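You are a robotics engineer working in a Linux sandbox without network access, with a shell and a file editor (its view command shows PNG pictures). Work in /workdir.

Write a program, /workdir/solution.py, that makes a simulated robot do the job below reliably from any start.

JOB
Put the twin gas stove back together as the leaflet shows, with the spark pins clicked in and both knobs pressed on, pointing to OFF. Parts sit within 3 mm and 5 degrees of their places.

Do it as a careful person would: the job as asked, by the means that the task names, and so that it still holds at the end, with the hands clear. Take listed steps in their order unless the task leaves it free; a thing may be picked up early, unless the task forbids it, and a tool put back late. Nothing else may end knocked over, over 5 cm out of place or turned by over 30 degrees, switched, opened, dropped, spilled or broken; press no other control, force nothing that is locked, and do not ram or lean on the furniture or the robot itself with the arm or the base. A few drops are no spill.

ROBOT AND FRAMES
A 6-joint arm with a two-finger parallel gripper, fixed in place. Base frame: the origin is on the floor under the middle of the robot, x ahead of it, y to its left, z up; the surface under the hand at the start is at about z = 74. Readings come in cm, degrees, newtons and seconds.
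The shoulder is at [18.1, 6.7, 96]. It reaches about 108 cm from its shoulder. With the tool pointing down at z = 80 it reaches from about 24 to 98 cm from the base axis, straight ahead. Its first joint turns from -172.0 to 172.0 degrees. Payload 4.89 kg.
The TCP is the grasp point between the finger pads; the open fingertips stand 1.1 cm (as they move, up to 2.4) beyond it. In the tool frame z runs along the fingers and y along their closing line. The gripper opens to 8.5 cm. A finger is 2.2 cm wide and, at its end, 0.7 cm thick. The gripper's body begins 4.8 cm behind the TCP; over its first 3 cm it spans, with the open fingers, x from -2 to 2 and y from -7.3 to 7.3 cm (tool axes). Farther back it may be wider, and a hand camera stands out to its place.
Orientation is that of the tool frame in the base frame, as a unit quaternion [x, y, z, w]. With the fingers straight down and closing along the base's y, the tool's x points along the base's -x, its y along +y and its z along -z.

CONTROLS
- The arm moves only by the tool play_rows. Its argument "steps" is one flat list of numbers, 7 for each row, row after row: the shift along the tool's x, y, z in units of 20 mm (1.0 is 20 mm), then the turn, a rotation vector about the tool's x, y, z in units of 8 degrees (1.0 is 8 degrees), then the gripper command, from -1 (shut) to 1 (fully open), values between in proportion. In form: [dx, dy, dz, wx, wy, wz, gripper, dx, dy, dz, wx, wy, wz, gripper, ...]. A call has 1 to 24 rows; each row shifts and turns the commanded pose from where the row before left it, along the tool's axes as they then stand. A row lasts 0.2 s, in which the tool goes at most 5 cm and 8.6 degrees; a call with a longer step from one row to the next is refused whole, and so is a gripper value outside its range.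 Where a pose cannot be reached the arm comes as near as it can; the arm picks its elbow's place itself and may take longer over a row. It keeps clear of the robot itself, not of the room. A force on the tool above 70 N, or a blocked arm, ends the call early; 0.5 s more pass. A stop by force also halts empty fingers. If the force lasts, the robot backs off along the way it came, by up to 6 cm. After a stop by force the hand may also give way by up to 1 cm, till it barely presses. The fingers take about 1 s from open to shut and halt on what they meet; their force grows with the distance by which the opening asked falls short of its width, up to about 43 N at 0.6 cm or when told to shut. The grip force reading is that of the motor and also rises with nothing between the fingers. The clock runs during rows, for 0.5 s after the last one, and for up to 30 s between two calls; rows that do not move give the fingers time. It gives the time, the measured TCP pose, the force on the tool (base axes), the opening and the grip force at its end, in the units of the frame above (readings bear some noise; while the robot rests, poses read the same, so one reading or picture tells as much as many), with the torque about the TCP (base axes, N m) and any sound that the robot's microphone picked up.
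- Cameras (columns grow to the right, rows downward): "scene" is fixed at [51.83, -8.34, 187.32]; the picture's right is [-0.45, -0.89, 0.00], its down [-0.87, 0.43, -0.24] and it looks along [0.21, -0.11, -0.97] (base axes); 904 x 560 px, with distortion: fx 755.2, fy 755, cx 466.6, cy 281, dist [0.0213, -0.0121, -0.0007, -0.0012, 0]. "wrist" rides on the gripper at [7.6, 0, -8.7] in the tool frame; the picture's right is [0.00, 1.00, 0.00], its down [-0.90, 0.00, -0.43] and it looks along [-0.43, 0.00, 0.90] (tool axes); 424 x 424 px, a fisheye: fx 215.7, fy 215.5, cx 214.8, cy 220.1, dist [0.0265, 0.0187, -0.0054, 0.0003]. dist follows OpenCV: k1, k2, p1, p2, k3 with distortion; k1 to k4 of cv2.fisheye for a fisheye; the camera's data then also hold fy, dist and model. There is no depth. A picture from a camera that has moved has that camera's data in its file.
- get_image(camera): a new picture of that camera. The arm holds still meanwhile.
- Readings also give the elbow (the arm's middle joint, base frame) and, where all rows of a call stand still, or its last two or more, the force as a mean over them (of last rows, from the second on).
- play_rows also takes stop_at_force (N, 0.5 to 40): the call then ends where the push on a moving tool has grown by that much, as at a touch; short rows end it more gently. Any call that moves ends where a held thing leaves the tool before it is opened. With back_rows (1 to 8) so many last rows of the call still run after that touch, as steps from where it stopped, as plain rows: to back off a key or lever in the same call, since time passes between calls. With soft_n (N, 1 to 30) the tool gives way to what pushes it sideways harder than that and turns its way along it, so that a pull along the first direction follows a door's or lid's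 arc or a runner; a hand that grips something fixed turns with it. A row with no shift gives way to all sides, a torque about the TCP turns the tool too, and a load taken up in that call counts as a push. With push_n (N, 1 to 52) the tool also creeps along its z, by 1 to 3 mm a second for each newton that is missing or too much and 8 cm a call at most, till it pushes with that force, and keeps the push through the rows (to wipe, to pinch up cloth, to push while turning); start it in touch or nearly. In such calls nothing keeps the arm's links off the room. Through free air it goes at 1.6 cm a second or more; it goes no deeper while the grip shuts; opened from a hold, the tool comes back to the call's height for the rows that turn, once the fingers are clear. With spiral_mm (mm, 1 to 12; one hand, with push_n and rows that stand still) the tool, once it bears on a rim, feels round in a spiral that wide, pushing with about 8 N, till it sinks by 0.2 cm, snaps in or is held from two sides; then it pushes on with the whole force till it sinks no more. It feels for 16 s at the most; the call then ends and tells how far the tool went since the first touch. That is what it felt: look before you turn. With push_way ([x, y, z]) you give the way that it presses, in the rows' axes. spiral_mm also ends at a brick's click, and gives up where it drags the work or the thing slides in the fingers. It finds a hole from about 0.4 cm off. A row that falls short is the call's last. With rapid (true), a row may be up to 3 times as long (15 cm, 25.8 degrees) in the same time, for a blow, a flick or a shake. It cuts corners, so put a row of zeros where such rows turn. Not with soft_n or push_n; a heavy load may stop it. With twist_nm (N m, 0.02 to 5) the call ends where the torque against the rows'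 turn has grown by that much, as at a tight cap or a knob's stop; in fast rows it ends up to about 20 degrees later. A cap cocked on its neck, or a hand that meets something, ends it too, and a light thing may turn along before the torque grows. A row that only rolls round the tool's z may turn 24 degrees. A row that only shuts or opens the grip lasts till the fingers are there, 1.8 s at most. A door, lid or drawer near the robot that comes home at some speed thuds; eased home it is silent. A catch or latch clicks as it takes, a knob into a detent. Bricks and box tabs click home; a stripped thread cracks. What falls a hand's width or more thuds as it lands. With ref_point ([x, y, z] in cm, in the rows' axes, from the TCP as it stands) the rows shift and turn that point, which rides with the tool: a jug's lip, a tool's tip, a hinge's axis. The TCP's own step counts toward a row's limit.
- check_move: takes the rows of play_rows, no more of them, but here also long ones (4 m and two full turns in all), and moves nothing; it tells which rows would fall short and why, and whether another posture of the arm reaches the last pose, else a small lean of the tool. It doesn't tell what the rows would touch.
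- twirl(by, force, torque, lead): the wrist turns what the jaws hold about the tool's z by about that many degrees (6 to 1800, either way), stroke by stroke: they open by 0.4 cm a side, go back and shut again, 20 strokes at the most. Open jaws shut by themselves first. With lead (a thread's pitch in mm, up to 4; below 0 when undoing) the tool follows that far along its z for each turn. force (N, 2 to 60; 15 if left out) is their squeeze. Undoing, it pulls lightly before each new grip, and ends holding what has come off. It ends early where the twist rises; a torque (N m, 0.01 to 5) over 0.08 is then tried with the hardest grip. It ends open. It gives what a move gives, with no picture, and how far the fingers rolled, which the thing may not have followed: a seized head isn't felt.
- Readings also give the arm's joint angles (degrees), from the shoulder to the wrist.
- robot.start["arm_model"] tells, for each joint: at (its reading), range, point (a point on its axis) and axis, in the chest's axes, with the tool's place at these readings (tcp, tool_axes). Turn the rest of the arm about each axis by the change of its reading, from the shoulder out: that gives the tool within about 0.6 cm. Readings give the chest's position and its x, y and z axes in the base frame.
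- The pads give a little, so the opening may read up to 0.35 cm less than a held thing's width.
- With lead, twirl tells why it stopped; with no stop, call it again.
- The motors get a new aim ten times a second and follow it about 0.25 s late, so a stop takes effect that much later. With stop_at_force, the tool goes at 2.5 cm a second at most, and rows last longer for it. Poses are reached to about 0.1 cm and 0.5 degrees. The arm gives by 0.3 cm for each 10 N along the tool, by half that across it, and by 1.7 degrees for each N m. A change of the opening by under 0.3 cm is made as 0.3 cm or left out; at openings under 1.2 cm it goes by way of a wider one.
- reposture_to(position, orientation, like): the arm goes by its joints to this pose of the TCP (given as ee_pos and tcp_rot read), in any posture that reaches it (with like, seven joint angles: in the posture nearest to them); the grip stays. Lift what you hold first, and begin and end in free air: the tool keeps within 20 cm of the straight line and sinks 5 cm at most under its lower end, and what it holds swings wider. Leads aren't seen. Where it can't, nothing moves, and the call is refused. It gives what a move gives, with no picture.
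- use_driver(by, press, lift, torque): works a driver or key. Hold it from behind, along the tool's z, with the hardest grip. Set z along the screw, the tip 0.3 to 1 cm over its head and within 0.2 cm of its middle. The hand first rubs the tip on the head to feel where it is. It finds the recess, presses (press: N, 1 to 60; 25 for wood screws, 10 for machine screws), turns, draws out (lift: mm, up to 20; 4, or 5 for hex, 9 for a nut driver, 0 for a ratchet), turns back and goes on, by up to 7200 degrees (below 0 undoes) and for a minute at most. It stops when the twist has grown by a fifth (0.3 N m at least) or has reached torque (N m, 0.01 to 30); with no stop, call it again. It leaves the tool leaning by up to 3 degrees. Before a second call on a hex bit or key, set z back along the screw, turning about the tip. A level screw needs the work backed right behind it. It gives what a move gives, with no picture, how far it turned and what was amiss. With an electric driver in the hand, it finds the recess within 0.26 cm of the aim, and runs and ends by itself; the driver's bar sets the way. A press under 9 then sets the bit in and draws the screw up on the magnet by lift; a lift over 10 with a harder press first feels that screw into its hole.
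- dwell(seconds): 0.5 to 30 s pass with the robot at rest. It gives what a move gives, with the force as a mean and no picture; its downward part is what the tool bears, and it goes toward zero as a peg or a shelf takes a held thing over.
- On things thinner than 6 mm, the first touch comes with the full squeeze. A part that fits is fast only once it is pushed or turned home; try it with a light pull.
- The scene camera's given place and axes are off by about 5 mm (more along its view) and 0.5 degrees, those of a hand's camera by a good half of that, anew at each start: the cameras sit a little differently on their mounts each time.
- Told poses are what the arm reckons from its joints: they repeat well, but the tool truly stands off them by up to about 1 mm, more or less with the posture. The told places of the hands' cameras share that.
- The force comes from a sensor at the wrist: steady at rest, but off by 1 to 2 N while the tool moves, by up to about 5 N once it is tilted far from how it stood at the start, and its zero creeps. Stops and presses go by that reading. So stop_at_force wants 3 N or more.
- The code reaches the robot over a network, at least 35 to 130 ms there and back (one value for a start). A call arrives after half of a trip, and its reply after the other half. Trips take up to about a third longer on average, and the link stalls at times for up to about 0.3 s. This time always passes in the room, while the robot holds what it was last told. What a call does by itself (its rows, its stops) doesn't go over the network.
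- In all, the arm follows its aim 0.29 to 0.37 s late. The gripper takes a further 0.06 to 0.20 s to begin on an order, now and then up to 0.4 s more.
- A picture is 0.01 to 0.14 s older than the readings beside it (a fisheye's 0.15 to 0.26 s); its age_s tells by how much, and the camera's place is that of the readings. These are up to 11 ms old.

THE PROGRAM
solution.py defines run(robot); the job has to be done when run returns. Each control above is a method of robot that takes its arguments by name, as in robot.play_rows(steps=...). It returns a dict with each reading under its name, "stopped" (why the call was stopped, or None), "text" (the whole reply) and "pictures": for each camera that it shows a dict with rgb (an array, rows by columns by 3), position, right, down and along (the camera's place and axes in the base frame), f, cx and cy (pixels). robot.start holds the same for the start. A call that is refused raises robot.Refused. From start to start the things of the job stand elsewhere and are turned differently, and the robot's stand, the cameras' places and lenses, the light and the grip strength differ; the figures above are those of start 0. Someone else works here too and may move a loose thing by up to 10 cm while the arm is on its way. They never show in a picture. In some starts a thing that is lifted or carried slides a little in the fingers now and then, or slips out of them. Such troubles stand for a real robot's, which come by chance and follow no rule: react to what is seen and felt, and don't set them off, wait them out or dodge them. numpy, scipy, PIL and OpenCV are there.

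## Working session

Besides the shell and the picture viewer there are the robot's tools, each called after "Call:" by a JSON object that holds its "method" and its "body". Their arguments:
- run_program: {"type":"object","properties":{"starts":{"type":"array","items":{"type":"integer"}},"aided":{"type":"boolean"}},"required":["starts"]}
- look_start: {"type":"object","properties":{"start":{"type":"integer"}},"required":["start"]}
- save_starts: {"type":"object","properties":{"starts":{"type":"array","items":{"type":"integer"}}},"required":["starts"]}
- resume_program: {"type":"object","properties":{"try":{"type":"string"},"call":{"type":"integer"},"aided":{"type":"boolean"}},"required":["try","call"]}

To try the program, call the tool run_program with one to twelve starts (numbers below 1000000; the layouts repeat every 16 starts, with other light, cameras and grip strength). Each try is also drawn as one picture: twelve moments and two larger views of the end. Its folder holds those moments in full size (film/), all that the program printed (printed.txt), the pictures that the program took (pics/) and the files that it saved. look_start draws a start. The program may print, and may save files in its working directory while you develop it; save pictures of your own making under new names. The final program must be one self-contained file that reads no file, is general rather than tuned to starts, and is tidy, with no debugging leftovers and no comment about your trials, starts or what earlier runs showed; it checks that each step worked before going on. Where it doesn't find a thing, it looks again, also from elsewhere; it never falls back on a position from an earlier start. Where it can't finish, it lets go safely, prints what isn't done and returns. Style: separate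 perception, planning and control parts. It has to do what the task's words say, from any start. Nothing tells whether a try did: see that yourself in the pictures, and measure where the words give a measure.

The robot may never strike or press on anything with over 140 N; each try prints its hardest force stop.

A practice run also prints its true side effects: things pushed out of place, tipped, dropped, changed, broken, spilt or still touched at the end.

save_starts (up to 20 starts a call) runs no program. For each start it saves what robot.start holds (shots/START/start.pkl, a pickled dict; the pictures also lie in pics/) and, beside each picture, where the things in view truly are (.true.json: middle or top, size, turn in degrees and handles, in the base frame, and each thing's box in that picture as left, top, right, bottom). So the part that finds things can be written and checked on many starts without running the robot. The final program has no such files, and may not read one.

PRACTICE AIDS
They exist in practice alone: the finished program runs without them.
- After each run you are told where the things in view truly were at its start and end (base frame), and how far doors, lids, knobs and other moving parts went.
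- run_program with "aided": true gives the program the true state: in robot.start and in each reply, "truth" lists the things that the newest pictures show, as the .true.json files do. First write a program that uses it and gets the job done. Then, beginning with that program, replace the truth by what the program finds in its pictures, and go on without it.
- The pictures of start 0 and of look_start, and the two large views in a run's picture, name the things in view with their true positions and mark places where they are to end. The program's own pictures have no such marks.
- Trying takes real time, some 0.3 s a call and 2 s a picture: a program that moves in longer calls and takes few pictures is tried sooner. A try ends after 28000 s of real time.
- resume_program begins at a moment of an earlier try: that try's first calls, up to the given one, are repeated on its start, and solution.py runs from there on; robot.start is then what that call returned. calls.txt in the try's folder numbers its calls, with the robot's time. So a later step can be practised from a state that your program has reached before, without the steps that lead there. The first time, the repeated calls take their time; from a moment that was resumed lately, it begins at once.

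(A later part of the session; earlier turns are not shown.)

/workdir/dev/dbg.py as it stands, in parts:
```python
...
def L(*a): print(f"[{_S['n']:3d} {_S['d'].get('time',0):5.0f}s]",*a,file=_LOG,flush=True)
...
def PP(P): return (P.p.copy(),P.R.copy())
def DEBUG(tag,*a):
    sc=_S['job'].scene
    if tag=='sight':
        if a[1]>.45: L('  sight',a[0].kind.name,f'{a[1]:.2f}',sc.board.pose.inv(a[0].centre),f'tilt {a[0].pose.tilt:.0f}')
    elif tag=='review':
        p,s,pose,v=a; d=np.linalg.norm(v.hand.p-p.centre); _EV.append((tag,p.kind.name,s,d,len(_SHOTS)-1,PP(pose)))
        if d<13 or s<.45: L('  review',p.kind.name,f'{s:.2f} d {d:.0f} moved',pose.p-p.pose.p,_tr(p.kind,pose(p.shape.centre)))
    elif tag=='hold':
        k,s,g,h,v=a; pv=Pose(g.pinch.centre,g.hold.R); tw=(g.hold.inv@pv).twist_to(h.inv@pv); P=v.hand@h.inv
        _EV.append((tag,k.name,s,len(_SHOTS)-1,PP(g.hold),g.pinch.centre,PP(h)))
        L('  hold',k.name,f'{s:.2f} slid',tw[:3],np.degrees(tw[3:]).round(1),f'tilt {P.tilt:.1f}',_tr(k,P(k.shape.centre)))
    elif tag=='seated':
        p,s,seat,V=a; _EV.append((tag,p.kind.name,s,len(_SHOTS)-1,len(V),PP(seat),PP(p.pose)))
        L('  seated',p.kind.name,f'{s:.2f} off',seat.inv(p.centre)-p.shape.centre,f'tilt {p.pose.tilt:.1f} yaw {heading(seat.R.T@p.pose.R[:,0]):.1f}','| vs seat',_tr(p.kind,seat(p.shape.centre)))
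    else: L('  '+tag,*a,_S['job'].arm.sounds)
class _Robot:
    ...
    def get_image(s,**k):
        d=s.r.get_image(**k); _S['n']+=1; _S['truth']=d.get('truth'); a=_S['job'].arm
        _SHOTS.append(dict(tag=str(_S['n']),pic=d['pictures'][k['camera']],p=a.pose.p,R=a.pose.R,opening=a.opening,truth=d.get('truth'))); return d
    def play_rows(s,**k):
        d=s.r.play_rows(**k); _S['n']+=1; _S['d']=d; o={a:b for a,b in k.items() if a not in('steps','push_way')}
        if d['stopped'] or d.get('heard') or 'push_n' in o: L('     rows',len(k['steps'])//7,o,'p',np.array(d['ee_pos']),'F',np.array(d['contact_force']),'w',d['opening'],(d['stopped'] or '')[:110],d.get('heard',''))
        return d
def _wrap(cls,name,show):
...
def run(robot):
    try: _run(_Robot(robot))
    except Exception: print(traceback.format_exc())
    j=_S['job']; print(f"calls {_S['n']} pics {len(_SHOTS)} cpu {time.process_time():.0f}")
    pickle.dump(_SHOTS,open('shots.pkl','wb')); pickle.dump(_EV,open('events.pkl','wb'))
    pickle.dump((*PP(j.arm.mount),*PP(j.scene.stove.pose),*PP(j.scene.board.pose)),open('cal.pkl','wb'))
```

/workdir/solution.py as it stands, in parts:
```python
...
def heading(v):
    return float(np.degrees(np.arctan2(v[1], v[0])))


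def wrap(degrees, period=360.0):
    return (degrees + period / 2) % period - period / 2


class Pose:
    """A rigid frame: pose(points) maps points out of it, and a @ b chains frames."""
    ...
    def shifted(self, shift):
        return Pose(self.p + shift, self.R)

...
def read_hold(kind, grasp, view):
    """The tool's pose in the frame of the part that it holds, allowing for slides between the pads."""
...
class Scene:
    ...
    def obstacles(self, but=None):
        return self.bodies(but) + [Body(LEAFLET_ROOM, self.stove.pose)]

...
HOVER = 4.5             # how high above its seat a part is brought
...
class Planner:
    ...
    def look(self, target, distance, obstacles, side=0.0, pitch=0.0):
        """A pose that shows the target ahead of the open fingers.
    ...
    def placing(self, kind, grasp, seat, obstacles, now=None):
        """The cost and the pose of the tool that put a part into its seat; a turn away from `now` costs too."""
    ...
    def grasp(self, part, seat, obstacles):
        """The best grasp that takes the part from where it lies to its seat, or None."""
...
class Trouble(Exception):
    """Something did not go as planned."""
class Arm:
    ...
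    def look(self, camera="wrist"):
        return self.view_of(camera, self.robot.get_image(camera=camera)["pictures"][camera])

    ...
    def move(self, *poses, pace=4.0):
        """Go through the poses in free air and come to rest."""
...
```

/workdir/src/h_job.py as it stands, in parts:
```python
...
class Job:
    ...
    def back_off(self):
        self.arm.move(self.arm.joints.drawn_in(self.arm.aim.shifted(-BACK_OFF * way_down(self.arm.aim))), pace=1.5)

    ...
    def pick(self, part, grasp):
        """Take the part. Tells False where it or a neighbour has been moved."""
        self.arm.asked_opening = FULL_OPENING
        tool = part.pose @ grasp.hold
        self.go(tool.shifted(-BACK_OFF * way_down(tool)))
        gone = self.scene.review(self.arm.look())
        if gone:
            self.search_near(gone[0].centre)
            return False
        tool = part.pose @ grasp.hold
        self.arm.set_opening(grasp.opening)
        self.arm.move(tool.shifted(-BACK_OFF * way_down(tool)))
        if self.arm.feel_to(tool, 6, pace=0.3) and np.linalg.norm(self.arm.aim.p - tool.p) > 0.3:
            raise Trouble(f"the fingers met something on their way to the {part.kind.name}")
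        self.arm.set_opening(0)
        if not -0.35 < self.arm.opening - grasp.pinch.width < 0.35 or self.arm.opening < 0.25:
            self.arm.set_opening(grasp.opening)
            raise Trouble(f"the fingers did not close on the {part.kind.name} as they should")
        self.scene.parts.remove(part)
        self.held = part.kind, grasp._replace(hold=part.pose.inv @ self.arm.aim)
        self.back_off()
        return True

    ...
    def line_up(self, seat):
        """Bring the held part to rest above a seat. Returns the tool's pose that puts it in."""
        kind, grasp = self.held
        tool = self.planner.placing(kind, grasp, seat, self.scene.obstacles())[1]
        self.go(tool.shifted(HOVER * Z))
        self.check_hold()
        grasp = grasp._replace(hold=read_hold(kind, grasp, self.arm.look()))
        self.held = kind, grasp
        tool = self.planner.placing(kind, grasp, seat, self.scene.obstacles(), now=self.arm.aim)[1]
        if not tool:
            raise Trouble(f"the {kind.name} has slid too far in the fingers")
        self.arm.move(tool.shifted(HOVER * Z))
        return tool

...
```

View /workdir/v/a.png

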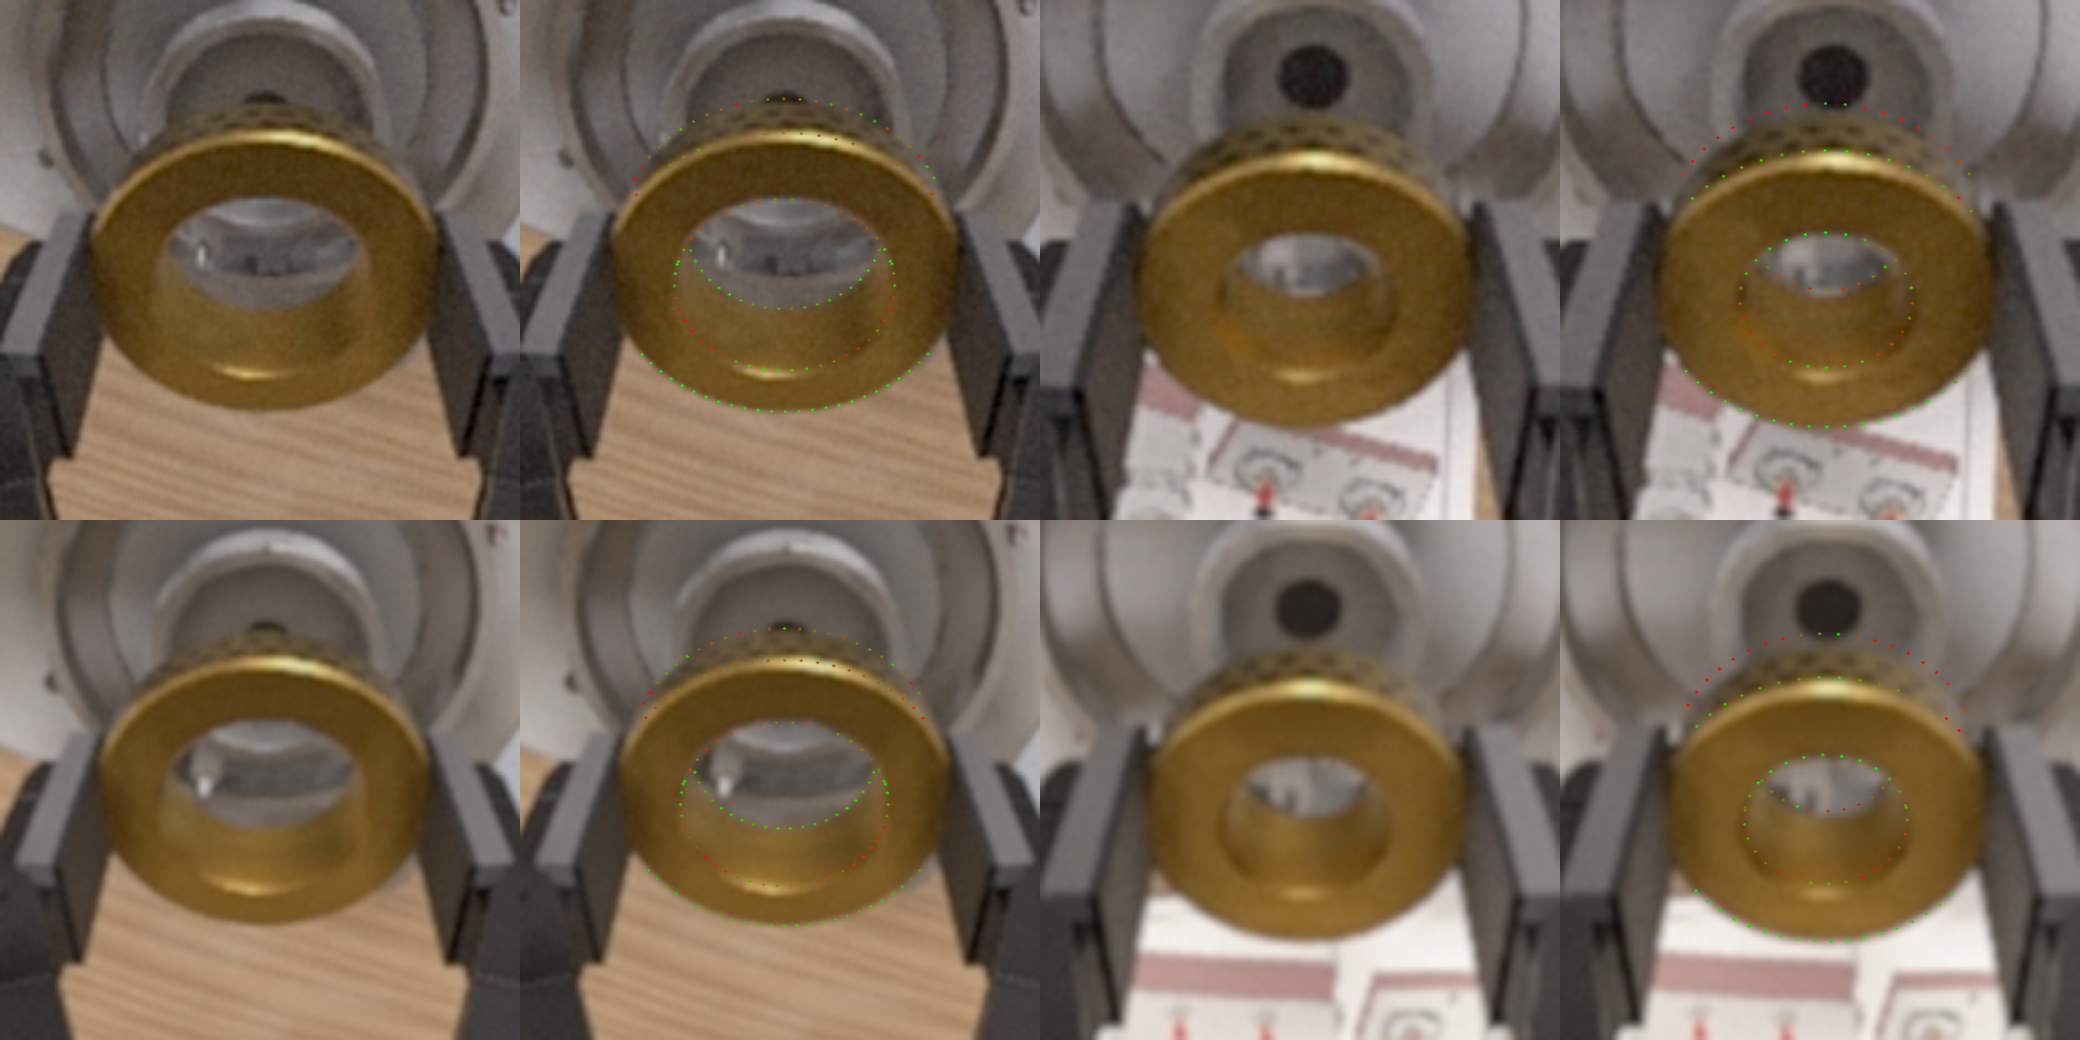

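```bash
cd /workdir; python - <<'E'
import re
p='src/h_job.py'; s=open(p).read()
s=s.replace("""        self.held = part.kind, grasp._replace(hold=part.pose.inv @ self.arm.aim)
        self.back_off()""","""        self.held = part.kind, grasp._replace(hold=part.pose.inv @ self.arm.aim)
        DEBUG("gripped")
        self.back_off()""")
s=s.replace("""        grasp = grasp._replace(hold=read_hold(kind, grasp, self.arm.look()))
        self.held = kind, grasp
        tool = self.planner.placing(kind, grasp, seat, self.scene.obstacles(), now=self.arm.aim)[1]
        if not tool:
            raise Trouble(f"the {kind.name} has slid too far in the fingers")
        self.arm.move(tool.shifted(HOVER * Z))
""","""        read_hold(kind, grasp, self.arm.look())
""")
open(p,'w').write(s)
p='dev/dbg.py'; s=open(p).read()
s=s.replace("""    else: L('  '+tag,*a,_S['job'].arm.sounds)""","""    elif tag=='gripped':
        j=_S['job']; j.arm.look(); k,g=j.held; _EV.append((tag,k.name,0,len(_SHOTS)-1,PP(g.hold),g.pinch.centre))
    else: L('  '+tag,*a,_S['job'].arm.sounds)
def _inhand(d):
    j=_S['job']
    if not(j and j.held and d.get('truth')): _S['ih']=None; return
    k,g=j.held; T=Pose(d['ee_pos'],Rotation.from_quat(d['tcp_rot']).as_matrix()); P=T@g.hold.inv; c=P(k.shape.centre)
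    C=[t for t in d['truth'] if t['name']==k.name]
    if not C: return
    t=min(C,key=lambda t:np.linalg.norm(c-t['centre'])); off=T.R.T@(t['centre']-c); now=np.r_[off,(t['tilt']-P.tilt)/20]
    if _S.get('ih') is None or np.abs(now-_S['ih']).max()>.16:
        L('      in hand' if _S.get('ih') is None else '      IN HAND CHANGED',off,'tilt',t['tilt'],f'exp {P.tilt:.0f} dyaw {wrap(t["yaw"]-heading(P.R[:,0])):.0f} w',d['opening']); _S['ih']=now
def _moved(d):
    old=_S.setdefault('all',{}); j=_S['job']
    if not d.get('truth'): return
    _S.setdefault('tl',[]).append((_S['n'],d['time'],d['ee_pos'],d['tcp_rot'],d['opening'],d['truth']))""")
s=s.replace("""if a not in('steps','push_way')}
""","""if a not in('steps','push_way')}
        _inhand(d); _moved(d)
""")
s=s.replace("""_S['truth']=d.get('truth'); a=_S['job'].arm
""","""_S['truth']=d.get('truth'); a=_S['job'].arm
        _inhand({**_S['d'],**d}) if 'ee_pos' in {**_S['d'],**d} else None
""")
s=s.replace("""pickle.dump(_EV,open('events.pkl','wb'))""","""pickle.dump(_EV,open('events.pkl','wb')); pickle.dump(_S.get('tl'),open('tl.pkl','wb'))""")
open(p,'w').write(s)
E
cat src/*.py dev/dbg.py > solution.py; python -c "import ast;ast.parse(open('solution.py').read())"
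```

```text
(no output)
```

Call:
{"method": "run_program", "body": {"starts": [32,33,34,35,36,38], "aided": true}}

```text
start 32: the program ran to its end; ended at 650 s after 308 calls; force stops 0; side effects: none; picture: runs/014_start32/film.png
truly, at the start (base frame, cm): drip dish middle [101.5, 9.9, 75.7], turned -141.0 degrees; large burner cup middle [92.3, -5.3, 76.5], turned -135.0 degrees; large flame ring middle [87.2, 4.0, 75.9], turned 149.0 degrees; large burner top middle [80.4, -2.9, 75.9], turned -54.0 degrees; pan support middle [113.2, -9.0, 78.2], turned 97.0 degrees; drip dish middle [44.5, -46.9, 75.7], turned -37.0 degrees; small burner cup middle [58.7, -41.0, 76.5], turned -135.0 degrees; small flame ring middle [51.0, -30.2, 75.9], turned 71.0 degrees; small burner top middle [66.3, -13.9, 75.9], turned 46.0 degrees; pan support middle [59.5, -56.0, 78.2], turned -135.0 degrees; spark pin middle [71.9, -16.5, 77.0], turned -135.0 degrees; stove knob middle [72.6, -9.0, 76.2], turned 100.0 degrees; spark pin middle [68.8, -19.6, 77.0], turned -135.0 degrees; stove knob middle [65.2, -22.5, 76.2], turned 42.0 degrees
truly, at the end (base frame, cm): drip dish middle [91.2, -24.1, 81.5], turned -141.0 degrees; large burner cup middle [91.2, -24.1, 82.9], turned 156.0 degrees; large flame ring middle [91.2, -24.1, 84.6], turned 129.0 degrees; large burner top middle [91.2, -24.1, 85.7], turned -63.0 degrees; pan support middle [91.2, -24.0, 84.0], turned 135.0 degrees; drip dish middle [76.3, -38.9, 81.5], turned -34.0 degrees; small burner cup middle [76.4, -38.9, 82.9], turned -54.0 degrees; small flame ring middle [76.4, -38.9, 84.6], turned 81.0 degrees; small burner top middle [76.4, -38.9, 85.7], turned 37.0 degrees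; pan support middle [76.3, -38.9, 84.0], turned -45.0 degrees; spark pin middle [93.8, -26.7, 83.3], turned -165.0 degrees; stove knob middle [74.0, -27.0, 82.3], turned -135.0 degrees; spark pin middle [79.0, -41.5, 83.3], turned -175.0 degrees; stove knob middle [79.3, -21.7, 82.3], turned -135.0 degrees; twin stove middle [82.0, -30.4, 78.7], turned -135.0 degrees; gas stove board middle [78.1, -25.8, 75.2], turned -135.0 degrees
drip dish on the right: the arm was stopped on its way (stopped in row 6: the held thing left the tool; the commanded pose is now the measured one)
pan support on the left: the arm was stopped on its way (stopped in row 4: the held thing left the tool; the commanded pose is now the measured one)
pan support on the left: the arm was stopped on its way (stopped in row 6: the held thing left the tool; the commanded pose is now the measured one)
The stove is back together.
calls 308 pics 91 cpu 57

start 33: the program ran to its end; ended at 584 s after 272 calls; force stops 0; side effects: none; picture: runs/014_start33/film.png
truly, at the start (base frame, cm): drip dish middle [86.6, 3.2, 75.7], turned -135.0 degrees; large burner cup middle [81.7, -8.8, 76.5], turned -135.0 degrees; large flame ring middle [75.3, -3.9, 75.9], turned -135.0 degrees; large burner top middle [68.3, -8.9, 75.9], turned 78.0 degrees; pan support middle [105.7, -12.7, 78.0], turned -138.0 degrees; drip dish middle [35.0, -48.4, 75.7], turned -135.0 degrees; small burner cup middle [48.1, -44.5, 76.5], turned -135.0 degrees; small flame ring middle [50.7, -26.4, 75.9], turned -45.0 degrees; small burner top middle [46.1, -34.1, 75.9], turned -69.0 degrees; pan support middle [48.9, -59.5, 78.2], turned -135.0 degrees; stove knob middle [61.7, -13.9, 76.2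], turned 117.0 degrees; stove knob middle [56.9, -19.2, 76.2], turned -49.0 degrees
truly, at the end (base frame, cm): drip dish middle [80.6, -27.5, 81.5], turned -155.0 degrees; large burner cup middle [80.6, -27.6, 82.9], turned -74.0 degrees; large flame ring middle [80.6, -27.6, 84.6], turned -155.0 degrees; large burner top middle [80.7, -27.6, 85.7], turned 58.0 degrees; pan support middle [80.7, -27.6, 84.0], turned -135.0 degrees; drip dish middle [65.8, -42.5, 81.5], turned -145.0 degrees; small burner cup middle [65.8, -42.4, 82.9], turned -65.0 degrees; small flame ring middle [65.8, -42.4, 84.6], turned -45.0 degrees; small burner top middle [65.7, -42.4, 85.7], turned -59.0 degrees; pan support middle [65.7, -42.4, 84.0], turned -135.0 degrees; stove knob middle [63.4, -30.5, 82.3], turned -135.0 degrees; spark pin middle [68.4, -45.0, 83.3], turned -135.0 degrees; stove knob middle [68.7, -25.2, 82.3], turned -135.0 degrees; twin stove middle [71.4, -33.9, 78.7], turned -135.0 degrees; gas stove board middle [67.5, -29.3, 75.2], turned -135.0 degrees; gas stove leaflet middle [83.0, -60.2, 87.3], turned -137.0 degrees
pan support on the right: the arm was stopped on its way (stopped in row 6: the held thing left the tool; the commanded pose is now the measured one)
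The stove is back together.
calls 272 pics 79 cpu 53

start 34: the program ran to its end; ended at 530 s after 254 calls; force stops 0; side effects: none; picture: runs/014_start34/film.png
truly, at the start (base frame, cm): drip dish middle [94.6, 13.1, 75.7], turned 168.0 degrees; large burner cup middle [88.7, -1.8, 76.5], turned -135.0 degrees; large flame ring middle [82.4, 3.2, 75.9], turned -135.0 degrees; large burner top middle [73.9, -0.2, 75.9], turned 59.0 degrees; pan support middle [110.9, 0.9, 78.2], turned -45.0 degrees; drip dish middle [39.9, -39.3, 75.7], turned -159.0 degrees; small burner cup middle [55.1, -37.5, 76.5], turned -135.0 degrees; small flame ring middle [47.4, -26.0, 75.9], turned 26.0 degrees; small burner top middle [55.3, -18.1, 75.9], turned -12.0 degrees; pan support middle [52.2, -55.4, 78.2], turned 30.0 degrees; spark pin middle [68.4, -13.0, 77.0], turned -135.0 degrees; stove knob middle [58.3, -25.3, 76.2], turned 99.0 degrees; spark pin middle [65.3, -16.1, 77.0], turned -135.0 degrees; stove knob middle [66.3, -8.2, 76.2], turned -26.0 degrees
truly, at the end (base frame, cm): drip dish middle [87.7, -20.5, 81.5], turned 98.0 degrees; large burner cup middle [87.7, -20.5, 82.9], turned -65.0 degrees; large flame ring middle [87.7, -20.5, 84.6], turned -145.0 degrees; large burner top middle [87.7, -20.5, 85.7], turned 50.0 degrees; pan support middle [87.6, -20.5, 84.0], turned -45.0 degrees; drip dish middle [72.8, -35.4, 81.5], turned -78.0 degrees; small burner cup middle [72.9, -35.4, 82.9], turned -55.0 degrees; small flame ring middle [72.8, -35.4, 84.6], turned 36.0 degrees; small burner top middle [72.8, -35.4, 85.7], turned -22.0 degrees; pan support middle [72.8, -35.4, 84.0], turned 135.0 degrees; stove knob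 middle [70.4, -23.5, 82.3], turned -135.0 degrees; spark pin middle [75.4, -38.0, 83.3], turned -145.0 degrees; stove knob middle [75.8, -18.1, 82.3], turned -135.0 degrees; twin stove middle [78.5, -26.9, 78.7], turned -135.0 degrees; gas stove board middle [74.6, -22.3, 75.2], turned -135.0 degrees; gas stove leaflet middle [77.6, -60.1, 87.3], turned -134.0 degrees
The stove is back together.
calls 254 pics 73 cpu 46

start 35: the program ran to its end; ended at 552 s after 256 calls; force stops 0; side effects: none; picture: runs/014_start35/film.png
truly, at the start (base frame, cm): drip dish middle [87.8, 24.1, 75.6], turned -141.0 degrees; large burner cup middle [81.7, 5.3, 76.5], turned -135.0 degrees; large flame ring middle [71.2, 11.5, 75.9], turned -175.0 degrees; large burner top middle [61.6, 4.0, 75.6], turned 158.0 degrees; pan support middle [100.1, 0.5, 78.2], turned -1.0 degrees; drip dish middle [30.3, -34.1, 75.7], turned -19.0 degrees; small burner cup middle [48.1, -30.4, 76.5], turned -135.0 degrees; small flame ring middle [51.7, -8.1, 75.9], turned -32.0 degrees; small burner top middle [45.3, -15.0, 75.9], turned -27.0 degrees; pan support middle [48.9, -45.4, 78.2], turned -135.0 degrees; spark pin middle [61.3, -5.9, 77.0], turned -135.0 degrees; stove knob middle [70.1, 2.2, 76.2], turned -45.0 degrees; spark pin middle [58.2, -9.0, 77.0], turned -135.0 degrees; stove knob middle [44.8, -24.7, 76.2], turned 44.0 degrees; gas stove leaflet middle [80.2, -47.3, 87.3], turned -127.0 degrees; twin stove middle [71.4, -19.8, 78.7], turned -135.0 degrees
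truly, at the end (base frame, cm): drip dish middle [80.5, -13.5, 81.5], turned -150.0 degrees; large burner cup middle [80.6, -13.4, 82.9], turned 155.0 degrees; large flame ring middle [80.6, -13.5, 84.6], turned 165.0 degrees; large burner top middle [80.6, -13.4, 85.7], turned 174.0 degrees; pan support middle [80.7, -13.5, 84.0], turned 45.0 degrees; drip dish middle [65.7, -28.3, 81.5], turned -18.0 degrees; small burner cup middle [65.8, -28.3, 82.9], turned -55.0 degrees; small flame ring middle [65.8, -28.3, 84.6], turned -42.0 degrees; small burner top middle [65.7, -28.3, 85.7], turned -18.0 degrees; pan support middle [65.8, -28.3, 84.0], turned -45.0 degrees; stove knob middle [68.7, -11.0, 82.3], turned -135.0 degrees; spark pin middle [68.4, -30.9, 83.3], turned -144.0 degrees; stove knob middle [63.4, -16.4, 82.3], turned -135.0 degrees; twin stove middle [71.4, -19.8, 78.7], turned -135.0 degrees; gas stove board middle [67.5, -15.2, 75.2], turned -135.0 degrees; gas stove leaflet middle [80.2, -47.3, 87.3], turned -127.0 degrees
The stove is back together.
calls 256 pics 73 cpu 46

start 36: the program ran to its end; ended at 570 s after 270 calls; force stops 0; side effects: none; picture: runs/014_start36/film.png
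truly, at the start (base frame, cm): drip dish middle [87.0, 14.9, 75.6], turned -57.0 degrees; large burner cup middle [78.1, -5.3, 76.5], turned -135.0 degrees; large flame ring middle [72.8, 1.3, 75.9], turned 142.0 degrees; large burner top middle [48.0, -17.9, 75.9], turned 40.0 degrees; pan support middle [102.0, -2.2, 78.1], turned -70.0 degrees; drip dish middle [29.4, -46.0, 75.7], turned -70.0 degrees; small burner cup middle [44.5, -41.0, 76.5], turned -135.0 degrees; small flame ring middle [36.6, -30.9, 75.9], turned -164.0 degrees; small burner top middle [45.6, -31.9, 75.9], turned -179.0 degrees; pan support middle [45.4, -56.0, 78.2], turned -135.0 degrees; spark pin middle [57.8, -16.5, 77.0], turned -135.0 degrees; stove knob middle [61.9, -4.3, 76.2], turned -114.0 degrees; spark pin middle [54.7, -19.6, 77.0], turned -135.0 degrees; stove knob middle [69.9, -7.5, 76.2], turned -81.0 degrees
truly, at the end (base frame, cm): drip dish middle [77.1, -24.1, 81.5], turned -67.0 degrees; large burner cup middle [77.1, -24.1, 82.9], turned 155.0 degrees; large flame ring middle [77.1, -24.1, 84.6], turned 132.0 degrees; large burner top middle [77.1, -24.0, 85.7], turned 59.0 degrees; pan support middle [77.1, -24.0, 84.0], turned -45.0 degrees; drip dish middle [62.2, -39.0, 81.5], turned -81.0 degrees; small burner cup middle [62.2, -38.9, 82.9], turned -64.0 degrees; small flame ring middle [62.2, -38.9, 84.6], turned -155.0 degrees; small burner top middle [62.2, -38.9, 85.7], turned -179.0 degrees; pan support middle [62.2, -39.0, 84.0], turned -135.0 degrees; stove knob middle [59.8, -27.0, 82.3], turned -135.0 degrees; spark pin middle [64.9, -41.6, 83.3], turned -155.0 degrees; stove knob middle [65.2, -21.7, 82.3], turned -135.0 degrees; twin stove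 middle [67.9, -30.4, 78.7], turned -135.0 degrees; gas stove board middle [64.0, -25.8, 75.2], turned -135.0 degrees; gas stove leaflet middle [72.7, -64.2, 87.3], turned -140.0 degrees
pan support on the left: the fingers did not close on the pan support as they should
The stove is back together.
calls 270 pics 78 cpu 50

start 38: the program ran to its end; ended at 530 s after 255 calls; force stops 0; side effects: none; picture: runs/014_start38/film.png
truly, at the start (base frame, cm): drip dish middle [91.3, 28.0, 75.6], turned 124.0 degrees; large burner cup middle [85.2, 8.8, 76.5], turned -135.0 degrees; large flame ring middle [78.6, 18.4, 75.9], turned 139.0 degrees; large burner top middle [73.0, 10.9, 75.9], turned 70.0 degrees; pan support middle [110.1, 7.4, 77.9], turned 83.0 degrees; drip dish middle [38.5, -30.8, 75.7], turned -135.0 degrees; small burner cup middle [51.6, -26.9, 76.5], turned -135.0 degrees; small flame ring middle [51.1, -19.3, 75.9], turned 136.0 degrees; small burner top middle [49.2, -10.9, 75.9], turned 78.0 degrees; pan support middle [50.3, -43.0, 78.2], turned 51.0 degrees; stove knob middle [63.8, 2.7, 76.2], turned -29.0 degrees; stove knob middle [58.9, -0.8, 76.2], turned 144.0 degrees
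truly, at the end (base frame, cm): drip dish middle [84.1, -9.9, 81.5], turned 115.0 degrees; large burner cup middle [84.1, -9.9, 82.9], turned 165.0 degrees; large flame ring middle [84.1, -9.9, 84.6], turned 119.0 degrees; large burner top middle [84.2, -10.0, 85.7], turned 50.0 degrees; pan support middle [84.2, -10.0, 84.0], turned 45.0 degrees; drip dish middle [69.3, -24.8, 81.5], turned -135.0 degrees; small burner cup middle [69.3, -24.8, 82.9], turned -44.0 degrees; small flame ring middle [69.3, -24.8, 84.6], turned 146.0 degrees; small burner top middle [69.3, -24.8, 85.7], turned 77.0 degrees; pan support middle [69.2, -24.8, 84.0], turned 135.0 degrees; stove knob middle [72.3, -7.5, 82.3], turned -135.0 degrees; spark pin middle [71.9, -27.4, 83.3], turned -154.0 degrees; stove knob middle [66.9, -12.9, 82.3], turned -135.0 degrees; twin stove middle [75.0, -16.3, 78.7], turned -135.0 degrees; gas stove board middle [71.1, -11.7, 75.2], turned -135.0 degrees; gas stove leaflet middle [88.3, -46.2, 87.3], turned -140.0 degrees
The stove is back together.
calls 255 pics 73 cpu 52
```

```bash
cd /workdir; for r in 32 33 34 35 36 38; do echo "== $r"; grep -E "CHANGED|PRINT|again|spiralled|thud|search" runs/014_start$r/log.txt | cut -c1-200; done
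```

```text
== 32
[ 33    65s] search 14 of 14 (20.7s)
[ 90   202s]       IN HAND CHANGED [-0.01 -0.57  6.86] tilt 0 exp 1 dyaw 100 w 0.0
[ 90   202s] PRINT drip dish on the right: the arm was stopped on its way (stopped in row 6: the held thing left the tool; the commanded pose is now the measured one)
[ 99   222s] search 1 of 1 (1.9s)
[110   249s]       IN HAND CHANGED [ 0.1   0.03 -0.21] tilt 2 exp 0 dyaw 101 w 0.43
[111   250s]       IN HAND CHANGED [-0.03  0.09  0.03] tilt 0 exp 0 dyaw 101 w 1.68
[126   280s]       IN HAND CHANGED [ 0.06  0.17 -0.1 ] tilt 1 exp 0 dyaw 0 w 5.81
[139   306s]       IN HAND CHANGED [ 0.1   0.11 -0.03] tilt 1 exp 0 dyaw 1 w 4.37
[215   455s]       IN HAND CHANGED [-0.18 -0.13 -0.02] tilt 0 exp 0 dyaw 0 w 1.29
[233   496s]       IN HAND CHANGED [ 0.03  0.06 -0.13] tilt 0 exp 0 dyaw 0 w 1.29
[250   529s]       IN HAND CHANGED [9.23 3.12 8.87] tilt 0 exp 1 dyaw 175 w 0.0
[250   529s] PRINT pan support on the left: the arm was stopped on its way (stopped in row 4: the held thing left the tool; the commanded pose is now the measured one)
[259   548s] search 1 of 1 (3.4s)
[267   566s]       IN HAND CHANGED [5.46 0.24 4.38] tilt 0 exp 0 dyaw 177 w 0.0
[267   566s] PRINT pan support on the left: the arm was stopped on its way (stopped in row 6: the held thing left the tool; the commanded pose is now the measured one)
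[276   585s] search 1 of 1 (3.0s)
[308   650s] PRINT The stove is back together.
[308   650s] PRINT calls 308 pics 91 cpu 57
== 33
[ 33    67s] search 14 of 14 (21.3s)
[110   255s]      rows 10 {'push_n': 8, 'spiral_mm': 4} p [ 80.5  -27.52  84.86] F [ 0.2 -0.8  1.1] w 5.79 stopped in row 10: it sank and bears again, or is held from two sides; the commanded pose is 
[110   255s]   spiralled [-0.12  0.07 -0.07] 
[197   427s]       IN HAND CHANGED [-0.12  0.    0.28] tilt 0 exp 0 dyaw -0 w 1.29
[246   528s]       IN HAND CHANGED [0.5  0.   6.79] tilt 0 exp 0 dyaw -0 w 0.0
[246   528s] PRINT pan support on the right: the arm was stopped on its way (stopped in row 6: the held thing left the tool; the commanded pose is now the measured one)
[255   548s] search 1 of 1 (4.0s)
[272   584s] PRINT The stove is back together.
[272   584s] PRINT calls 272 pics 79 cpu 53
== 34
[ 33    65s] search 14 of 14 (19.5s)
[ 78   178s]       IN HAND CHANGED [-0.03  0.08 -0.06] tilt 2 exp 0 dyaw -57 w 0.43
[ 79   179s]       IN HAND CHANGED [-0.06  0.02  0.16] tilt 0 exp 0 dyaw -57 w 1.68
[ 92   207s]       IN HAND CHANGED [ 0.11 -0.07  0.17] tilt 0 exp 0 dyaw -22 w 0.56
[254   530s] PRINT The stove is back together.
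[254   530s] PRINT calls 254 pics 73 cpu 46
== 35
[ 33    68s] search 14 of 14 (19.6s)
[256   552s] PRINT The stove is back together.
[256   552s] PRINT calls 256 pics 73 cpu 46
== 36
[ 33    67s] search 14 of 14 (20.1s)
[ 46   118s]       IN HAND CHANGED [-0.08  0.04 -0.04] tilt 5 exp 0 dyaw -1 w 0.76
[ 61   146s]       IN HAND CHANGED [-0.02 -0.02 -0.02] tilt 5 exp 0 dyaw 0 w 0.76
[ 76   178s]       IN HAND CHANGED [-0.08 -0.05  0.33] tilt 1 exp 0 dyaw 78 w 0.64
[ 78   183s]       IN HAND CHANGED [-0.06 -0.08  0.17] tilt 0 exp 0 dyaw 78 w 0.64
[ 91   210s]       IN HAND CHANGED [-0.09 -0.1   0.11] tilt 1 exp 0 dyaw 64 w 0.64
[ 93   215s]       IN HAND CHANGED [-0.04 -0.03 -0.09] tilt 2 exp 0 dyaw 64 w 0.64
[ 94   216s]       IN HAND CHANGED [-0.03  0.06  0.09] tilt 0 exp 0 dyaw 64 w 1.68
[124   281s]      rows 10 {'push_n': 8, 'spiral_mm': 4} p [ 62.15 -38.88  85.17] F [ 0.9 -0.7  0.8] w 4.36 stopped in row 10: it sank and bears again, or is held from two sides; the commanded pose is 
[124   281s]   spiralled [-0.07  0.03 -0.03] 
[229   485s] PRINT pan support on the left: the fingers did not close on the pan support as they should
[238   504s] search 1 of 1 (3.2s)
[270   570s] PRINT The stove is back together.
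[270   570s] PRINT calls 270 pics 78 cpu 50
== 38
[ 33    65s] search 14 of 14 (25.1s)
[ 44   113s]       IN HAND CHANGED [-0.03  0.05 -0.04] tilt 4 exp 0 dyaw 2 w 0.81
[ 76   176s]       IN HAND CHANGED [ 0.13 -0.09  0.33] tilt 1 exp 0 dyaw -100 w 0.59
[ 78   180s]       IN HAND CHANGED [ 0.11 -0.03  0.13] tilt 0 exp 0 dyaw -100 w 0.59
[110   249s]      rows 10 {'push_n': 8, 'spiral_mm': 4} p [84.07 -9.96 84.85] F [ 0.1 -0.4 -0.5] w 5.8 stopped in row 10: it sank and bears again, or is held from two sides; the commanded pose is now 
[110   249s]   spiralled [-0.12  0.02 -0.09] 
[198   422s]       IN HAND CHANGED [0.07 0.01 0.5 ] tilt 0 exp 0 dyaw 0 w 1.29
[214   450s]       IN HAND CHANGED [ 0.08 -0.02  0.43] tilt 0 exp 0 dyaw 0 w 1.29
[255   530s] PRINT The stove is back together.
[255   530s] PRINT calls 255 pics 73 cpu 52
```

```bash
cd /workdir; grep -n -B8 -A22 "PRINT drip" runs/014_start32/log.txt | cut -c1-210; grep -n -B7 -A14 "PRINT pan" runs/014_start32/log.txt | cut -c1-210
```

```text
54-[ 78   179s]   touch [0.05 0.   0.02] 
55-[ 82   184s]   seated drip dish 0.49 off [-0.01  0.33 -0.2 ] tilt 8.0 yaw 0.0 | vs seat  truth-est [-0.05 -0.07 -0.02] tilt 0 yaw -141.0
56-[ 82   184s] grasp ==== drip dish at [38.71 -8.84  0.67] ptilt 0 lean 6 depth 0.42 open 2.8 tooltilt 6 roll -26 (1.6s)
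57-[ 84   191s]   review drip dish 0.71 d 12 moved [-0.   -0.01  0.  ]  truth-est [-0.12  0.03 -0.02] tilt 0 yaw -37.0
58-[ 88   200s] set_opening 0.51 (0.0s)
59-[ 89   200s]       in hand [ 0.15 -0.03 -0.05] tilt 0 exp 1 dyaw 99 w 0.51
60-[ 90   202s]       IN HAND CHANGED [-0.01 -0.57  6.86] tilt 0 exp 1 dyaw 100 w 0.0
61-[ 90   202s]      rows 7 {} p [ 39.42 -51.78  84.84] F [-0.3 -0.5  0. ] w 0.0 stopped in row 6: the held thing left the tool; the commanded pose is now the measured one 
62:[ 90   202s] PRINT drip dish on the right: the arm was stopped on its way (stopped in row 6: the held thing left the tool; the commanded pose is now the measured one)
63-[ 99   222s]   sight drip dish 0.71 [39.28 -8.87  0.71] tilt 0
64-[ 99   222s] search 1 of 1 (1.9s)
65-[ 99   222s] grasp ==== drip dish at [39.28 -8.87  0.71] ptilt 0 lean 6 depth 0.42 open 2.8 tooltilt 6 roll -27 (1.7s)
66-[101   229s]   review drip dish 0.73 d 12 moved [-0.02 -0.01  0.  ]  truth-est [-0.06  0.01 -0.06] tilt 0 yaw -35.0
67-[105   238s] set_opening 0.43 (0.0s)
68-[106   238s]       in hand [ 0.08 -0.06  0.05] tilt 0 exp 0 dyaw 100 w 0.43
69-[109   244s]   hold drip dish 0.63 slid [ 0.09 -0.03  0.16] [-0.3 -0.1 -0.1] tilt 0.5  truth-est [-0.06  0.    0.04] tilt 0 yaw -34.0
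70-[110   249s]       IN HAND CHANGED [ 0.1   0.03 -0.21] tilt 2 exp 0 dyaw 101 w 0.43
71-[110   249s]      rows 22 {'stop_at_force': 4} p [ 71.87 -43.44  83.85] F [ 0.4 -0.4  1.3] w 0.43 stopped in row 20: the force on the tool changed by as much as was asked; the commanded pose now lies on the 
72-[110   249s]   touch [-0.09 -0.06  0.02] 
73-[111   250s]       IN HAND CHANGED [-0.03  0.09  0.03] tilt 0 exp 0 dyaw 101 w 1.68
74-[114   254s]   seated drip dish 0.50 off [ 0.01  0.22 -0.21] tilt 9.6 yaw -0.1 | vs seat  truth-est [-0.05 -0.11 -0.02] tilt 0 yaw -34.0
75-[114   254s] grasp ==== large burner cup at [-24.51  -4.44   1.42] ptilt 1 lean 0 depth 0.80 open 8.0 tooltilt 1 roll -57 (0.6s)
76-[117   260s]   review large burner cup 0.63 d 9 moved [-0.01 -0.01 -0.  ]  truth-est [-0.13 -0.1   0.04] tilt 0 yaw -135.0
77-[121   270s] set_opening 5.81 (0.0s)
78-[122   270s]       in hand [-0.11  0.09 -0.03] tilt 0 exp 1 dyaw 0 w 5.81
79-[125   276s]   hold large burner cup 0.61 slid [-0.07  0.    0.06] [-0.4 -1.4 -0.1] tilt 1.4  truth-est [-0.05 -0.17  0.17] tilt 1 yaw 155.0
80-[126   280s]       IN HAND CHANGED [ 0.06  0.17 -0.1 ] tilt 1 exp 0 dyaw 0 w 5.81
81-[126   280s]      rows 22 {'stop_at_force': 4} p [ 91.18 -24.19  84.85] F [-0.6 -0.7  1. ] w 5.81 stopped in row 20: the force on the tool changed by as much as was asked; the commanded pose now lies on the 
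82-[126   280s]   touch [-0.03 -0.   -0.03] 
83-[130   285s]   seated large burner cup 0.69 off [-0.01 -0.04  0.05] tilt 2.3 yaw 0.0 | vs seat  truth-est [-0.05 -0.07 -0.03] tilt 0 yaw 156.0
84-[130   285s] grasp ==== small burner cup at [24.48 -2.96  1.46] ptilt 0 lean 0 depth 0.80 open 6.6 tooltilt 0 roll 71 (0.8s)
150-[241   511s]   seated stove knob 0.63 off [-0.02 -0.02 -0.06] tilt 1.0 yaw -1.9 | vs seat  truth-est [-0.11 -0.05  0.05] tilt 0 yaw -135.0
151-[241   511s] grasp ==== pan support at [-36.75  13.01   3.03] ptilt 0 lean 45 depth 1.30 open 2.7 tooltilt 45 roll 24 (0.2s)
152-[243   516s]   review pan support 0.85 d 12 moved [ 0.04 -0.03  0.  ]  truth-est [-0.07 -0.22  0.12] tilt 0 yaw 97.0
153-[247   524s] set_opening 0.51 (0.0s)
154-[248   524s]       in hand [ 0.03  0.09 -0.26] tilt 0 exp 0 dyaw 180 w 0.51
155-[250   529s]       IN HAND CHANGED [9.23 3.12 8.87] tilt 0 exp 1 dyaw 175 w 0.0
156-[250   529s]      rows 15 {} p [106.48  -7.35  94.35] F [ 1.4 -1.3 -1.3] w 0.0 stopped in row 4: the held thing left the tool; the commanded pose is now the measured one 
157:[250   529s] PRINT pan support on the left: the arm was stopped on its way (stopped in row 4: the held thing left the tool; the commanded pose is now the measured one)
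158-[259   548s]   sight pan support 0.83 [-37.2   11.55   3.09] tilt 0
159-[259   548s] search 1 of 1 (3.4s)
160-[259   548s] grasp ==== pan support at [-37.2   11.55   3.09] ptilt 0 lean 45 depth 1.30 open 2.7 tooltilt 45 roll 27 (0.2s)
161-[261   555s]   review pan support 0.83 d 12 moved [ 0.02 -0.03 -0.  ]  truth-est [-0.05 -0.16  0.06] tilt 0 yaw 95.0
162-[265   564s] set_opening 0.51 (0.0s)
163-[266   564s]       in hand [ 0.08  0.06 -0.06] tilt 0 exp 0 dyaw -180 w 0.51
164-[267   566s]       IN HAND CHANGED [5.46 0.24 4.38] tilt 0 exp 0 dyaw 177 w 0.0
165-[267   566s]      rows 7 {} p [108.24  -4.24  88.46] F [ 1.7 -1.1 -1.6] w 0.0 stopped in row 6: the held thing left the tool; the commanded pose is now the measured one 
166:[267   566s] PRINT pan support on the left: the arm was stopped on its way (stopped in row 6: the held thing left the tool; the commanded pose is now the measured one)
167-[276   585s]   sight pan support 0.83 [-37.32  10.86   3.09] tilt 0
168-[276   585s] search 1 of 1 (3.0s)
169-[276   585s] grasp ==== pan support at [-37.32  10.86   3.09] ptilt 0 lean 45 depth 1.30 open 2.7 tooltilt 45 roll 31 (0.2s)
170-[278   591s]   review pan support 0.83 d 13 moved [ 0.03 -0.04  0.  ]  truth-est [-0.07 -0.2   0.06] tilt 0 yaw 92.0
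171-[282   600s] set_opening 0.51 (0.0s)
172-[283   600s]       in hand [ 0.11  0.12 -0.13] tilt 0 exp 0 dyaw 180 w 0.51
173-[286   606s]   hold pan support 0.77 slid [-0.03  0.02 -0.01] [0.1 0.6 0.1] tilt 0.3  truth-est [-0.1  -0.08  0.06] tilt 0 yaw 135.0
174-[287   611s]      rows 22 {'stop_at_force': 4} p [ 83.89 -24.16  87.26] F [ 2.6 -1.9 -0.6] w 0.51 stopped in row 20: the force on the tool changed by as much as was asked; the commanded pose now lies on the
175-[287   611s]   touch [-0.02  0.01  0.03] 
176-[291   616s]   seated pan support 0.84 off [-0.05 -0.04  0.02] tilt 0.1 yaw 0.1 | vs seat  truth-est [-0.13 -0.14  0.06] tilt 0 yaw 135.0
177-[291   616s] grasp ==== pan support at [34.5   8.24  3.12] ptilt 0 lean 0 depth 1.30 open 2.7 tooltilt 0 roll 36 (0.4s)
178-[293   621s]   review pan support 0.85 d 12 moved [ 0.02 -0.03 -0.  ]  truth-est [-0.11 -0.05  0.04] tilt 0 yaw -135.0
179-[297   630s] set_opening 0.51 (0.0s)
180-[298   630s]       in hand [ 0.19  0.04 -0.06] tilt 0 exp 0 dyaw -90 w 0.51
```

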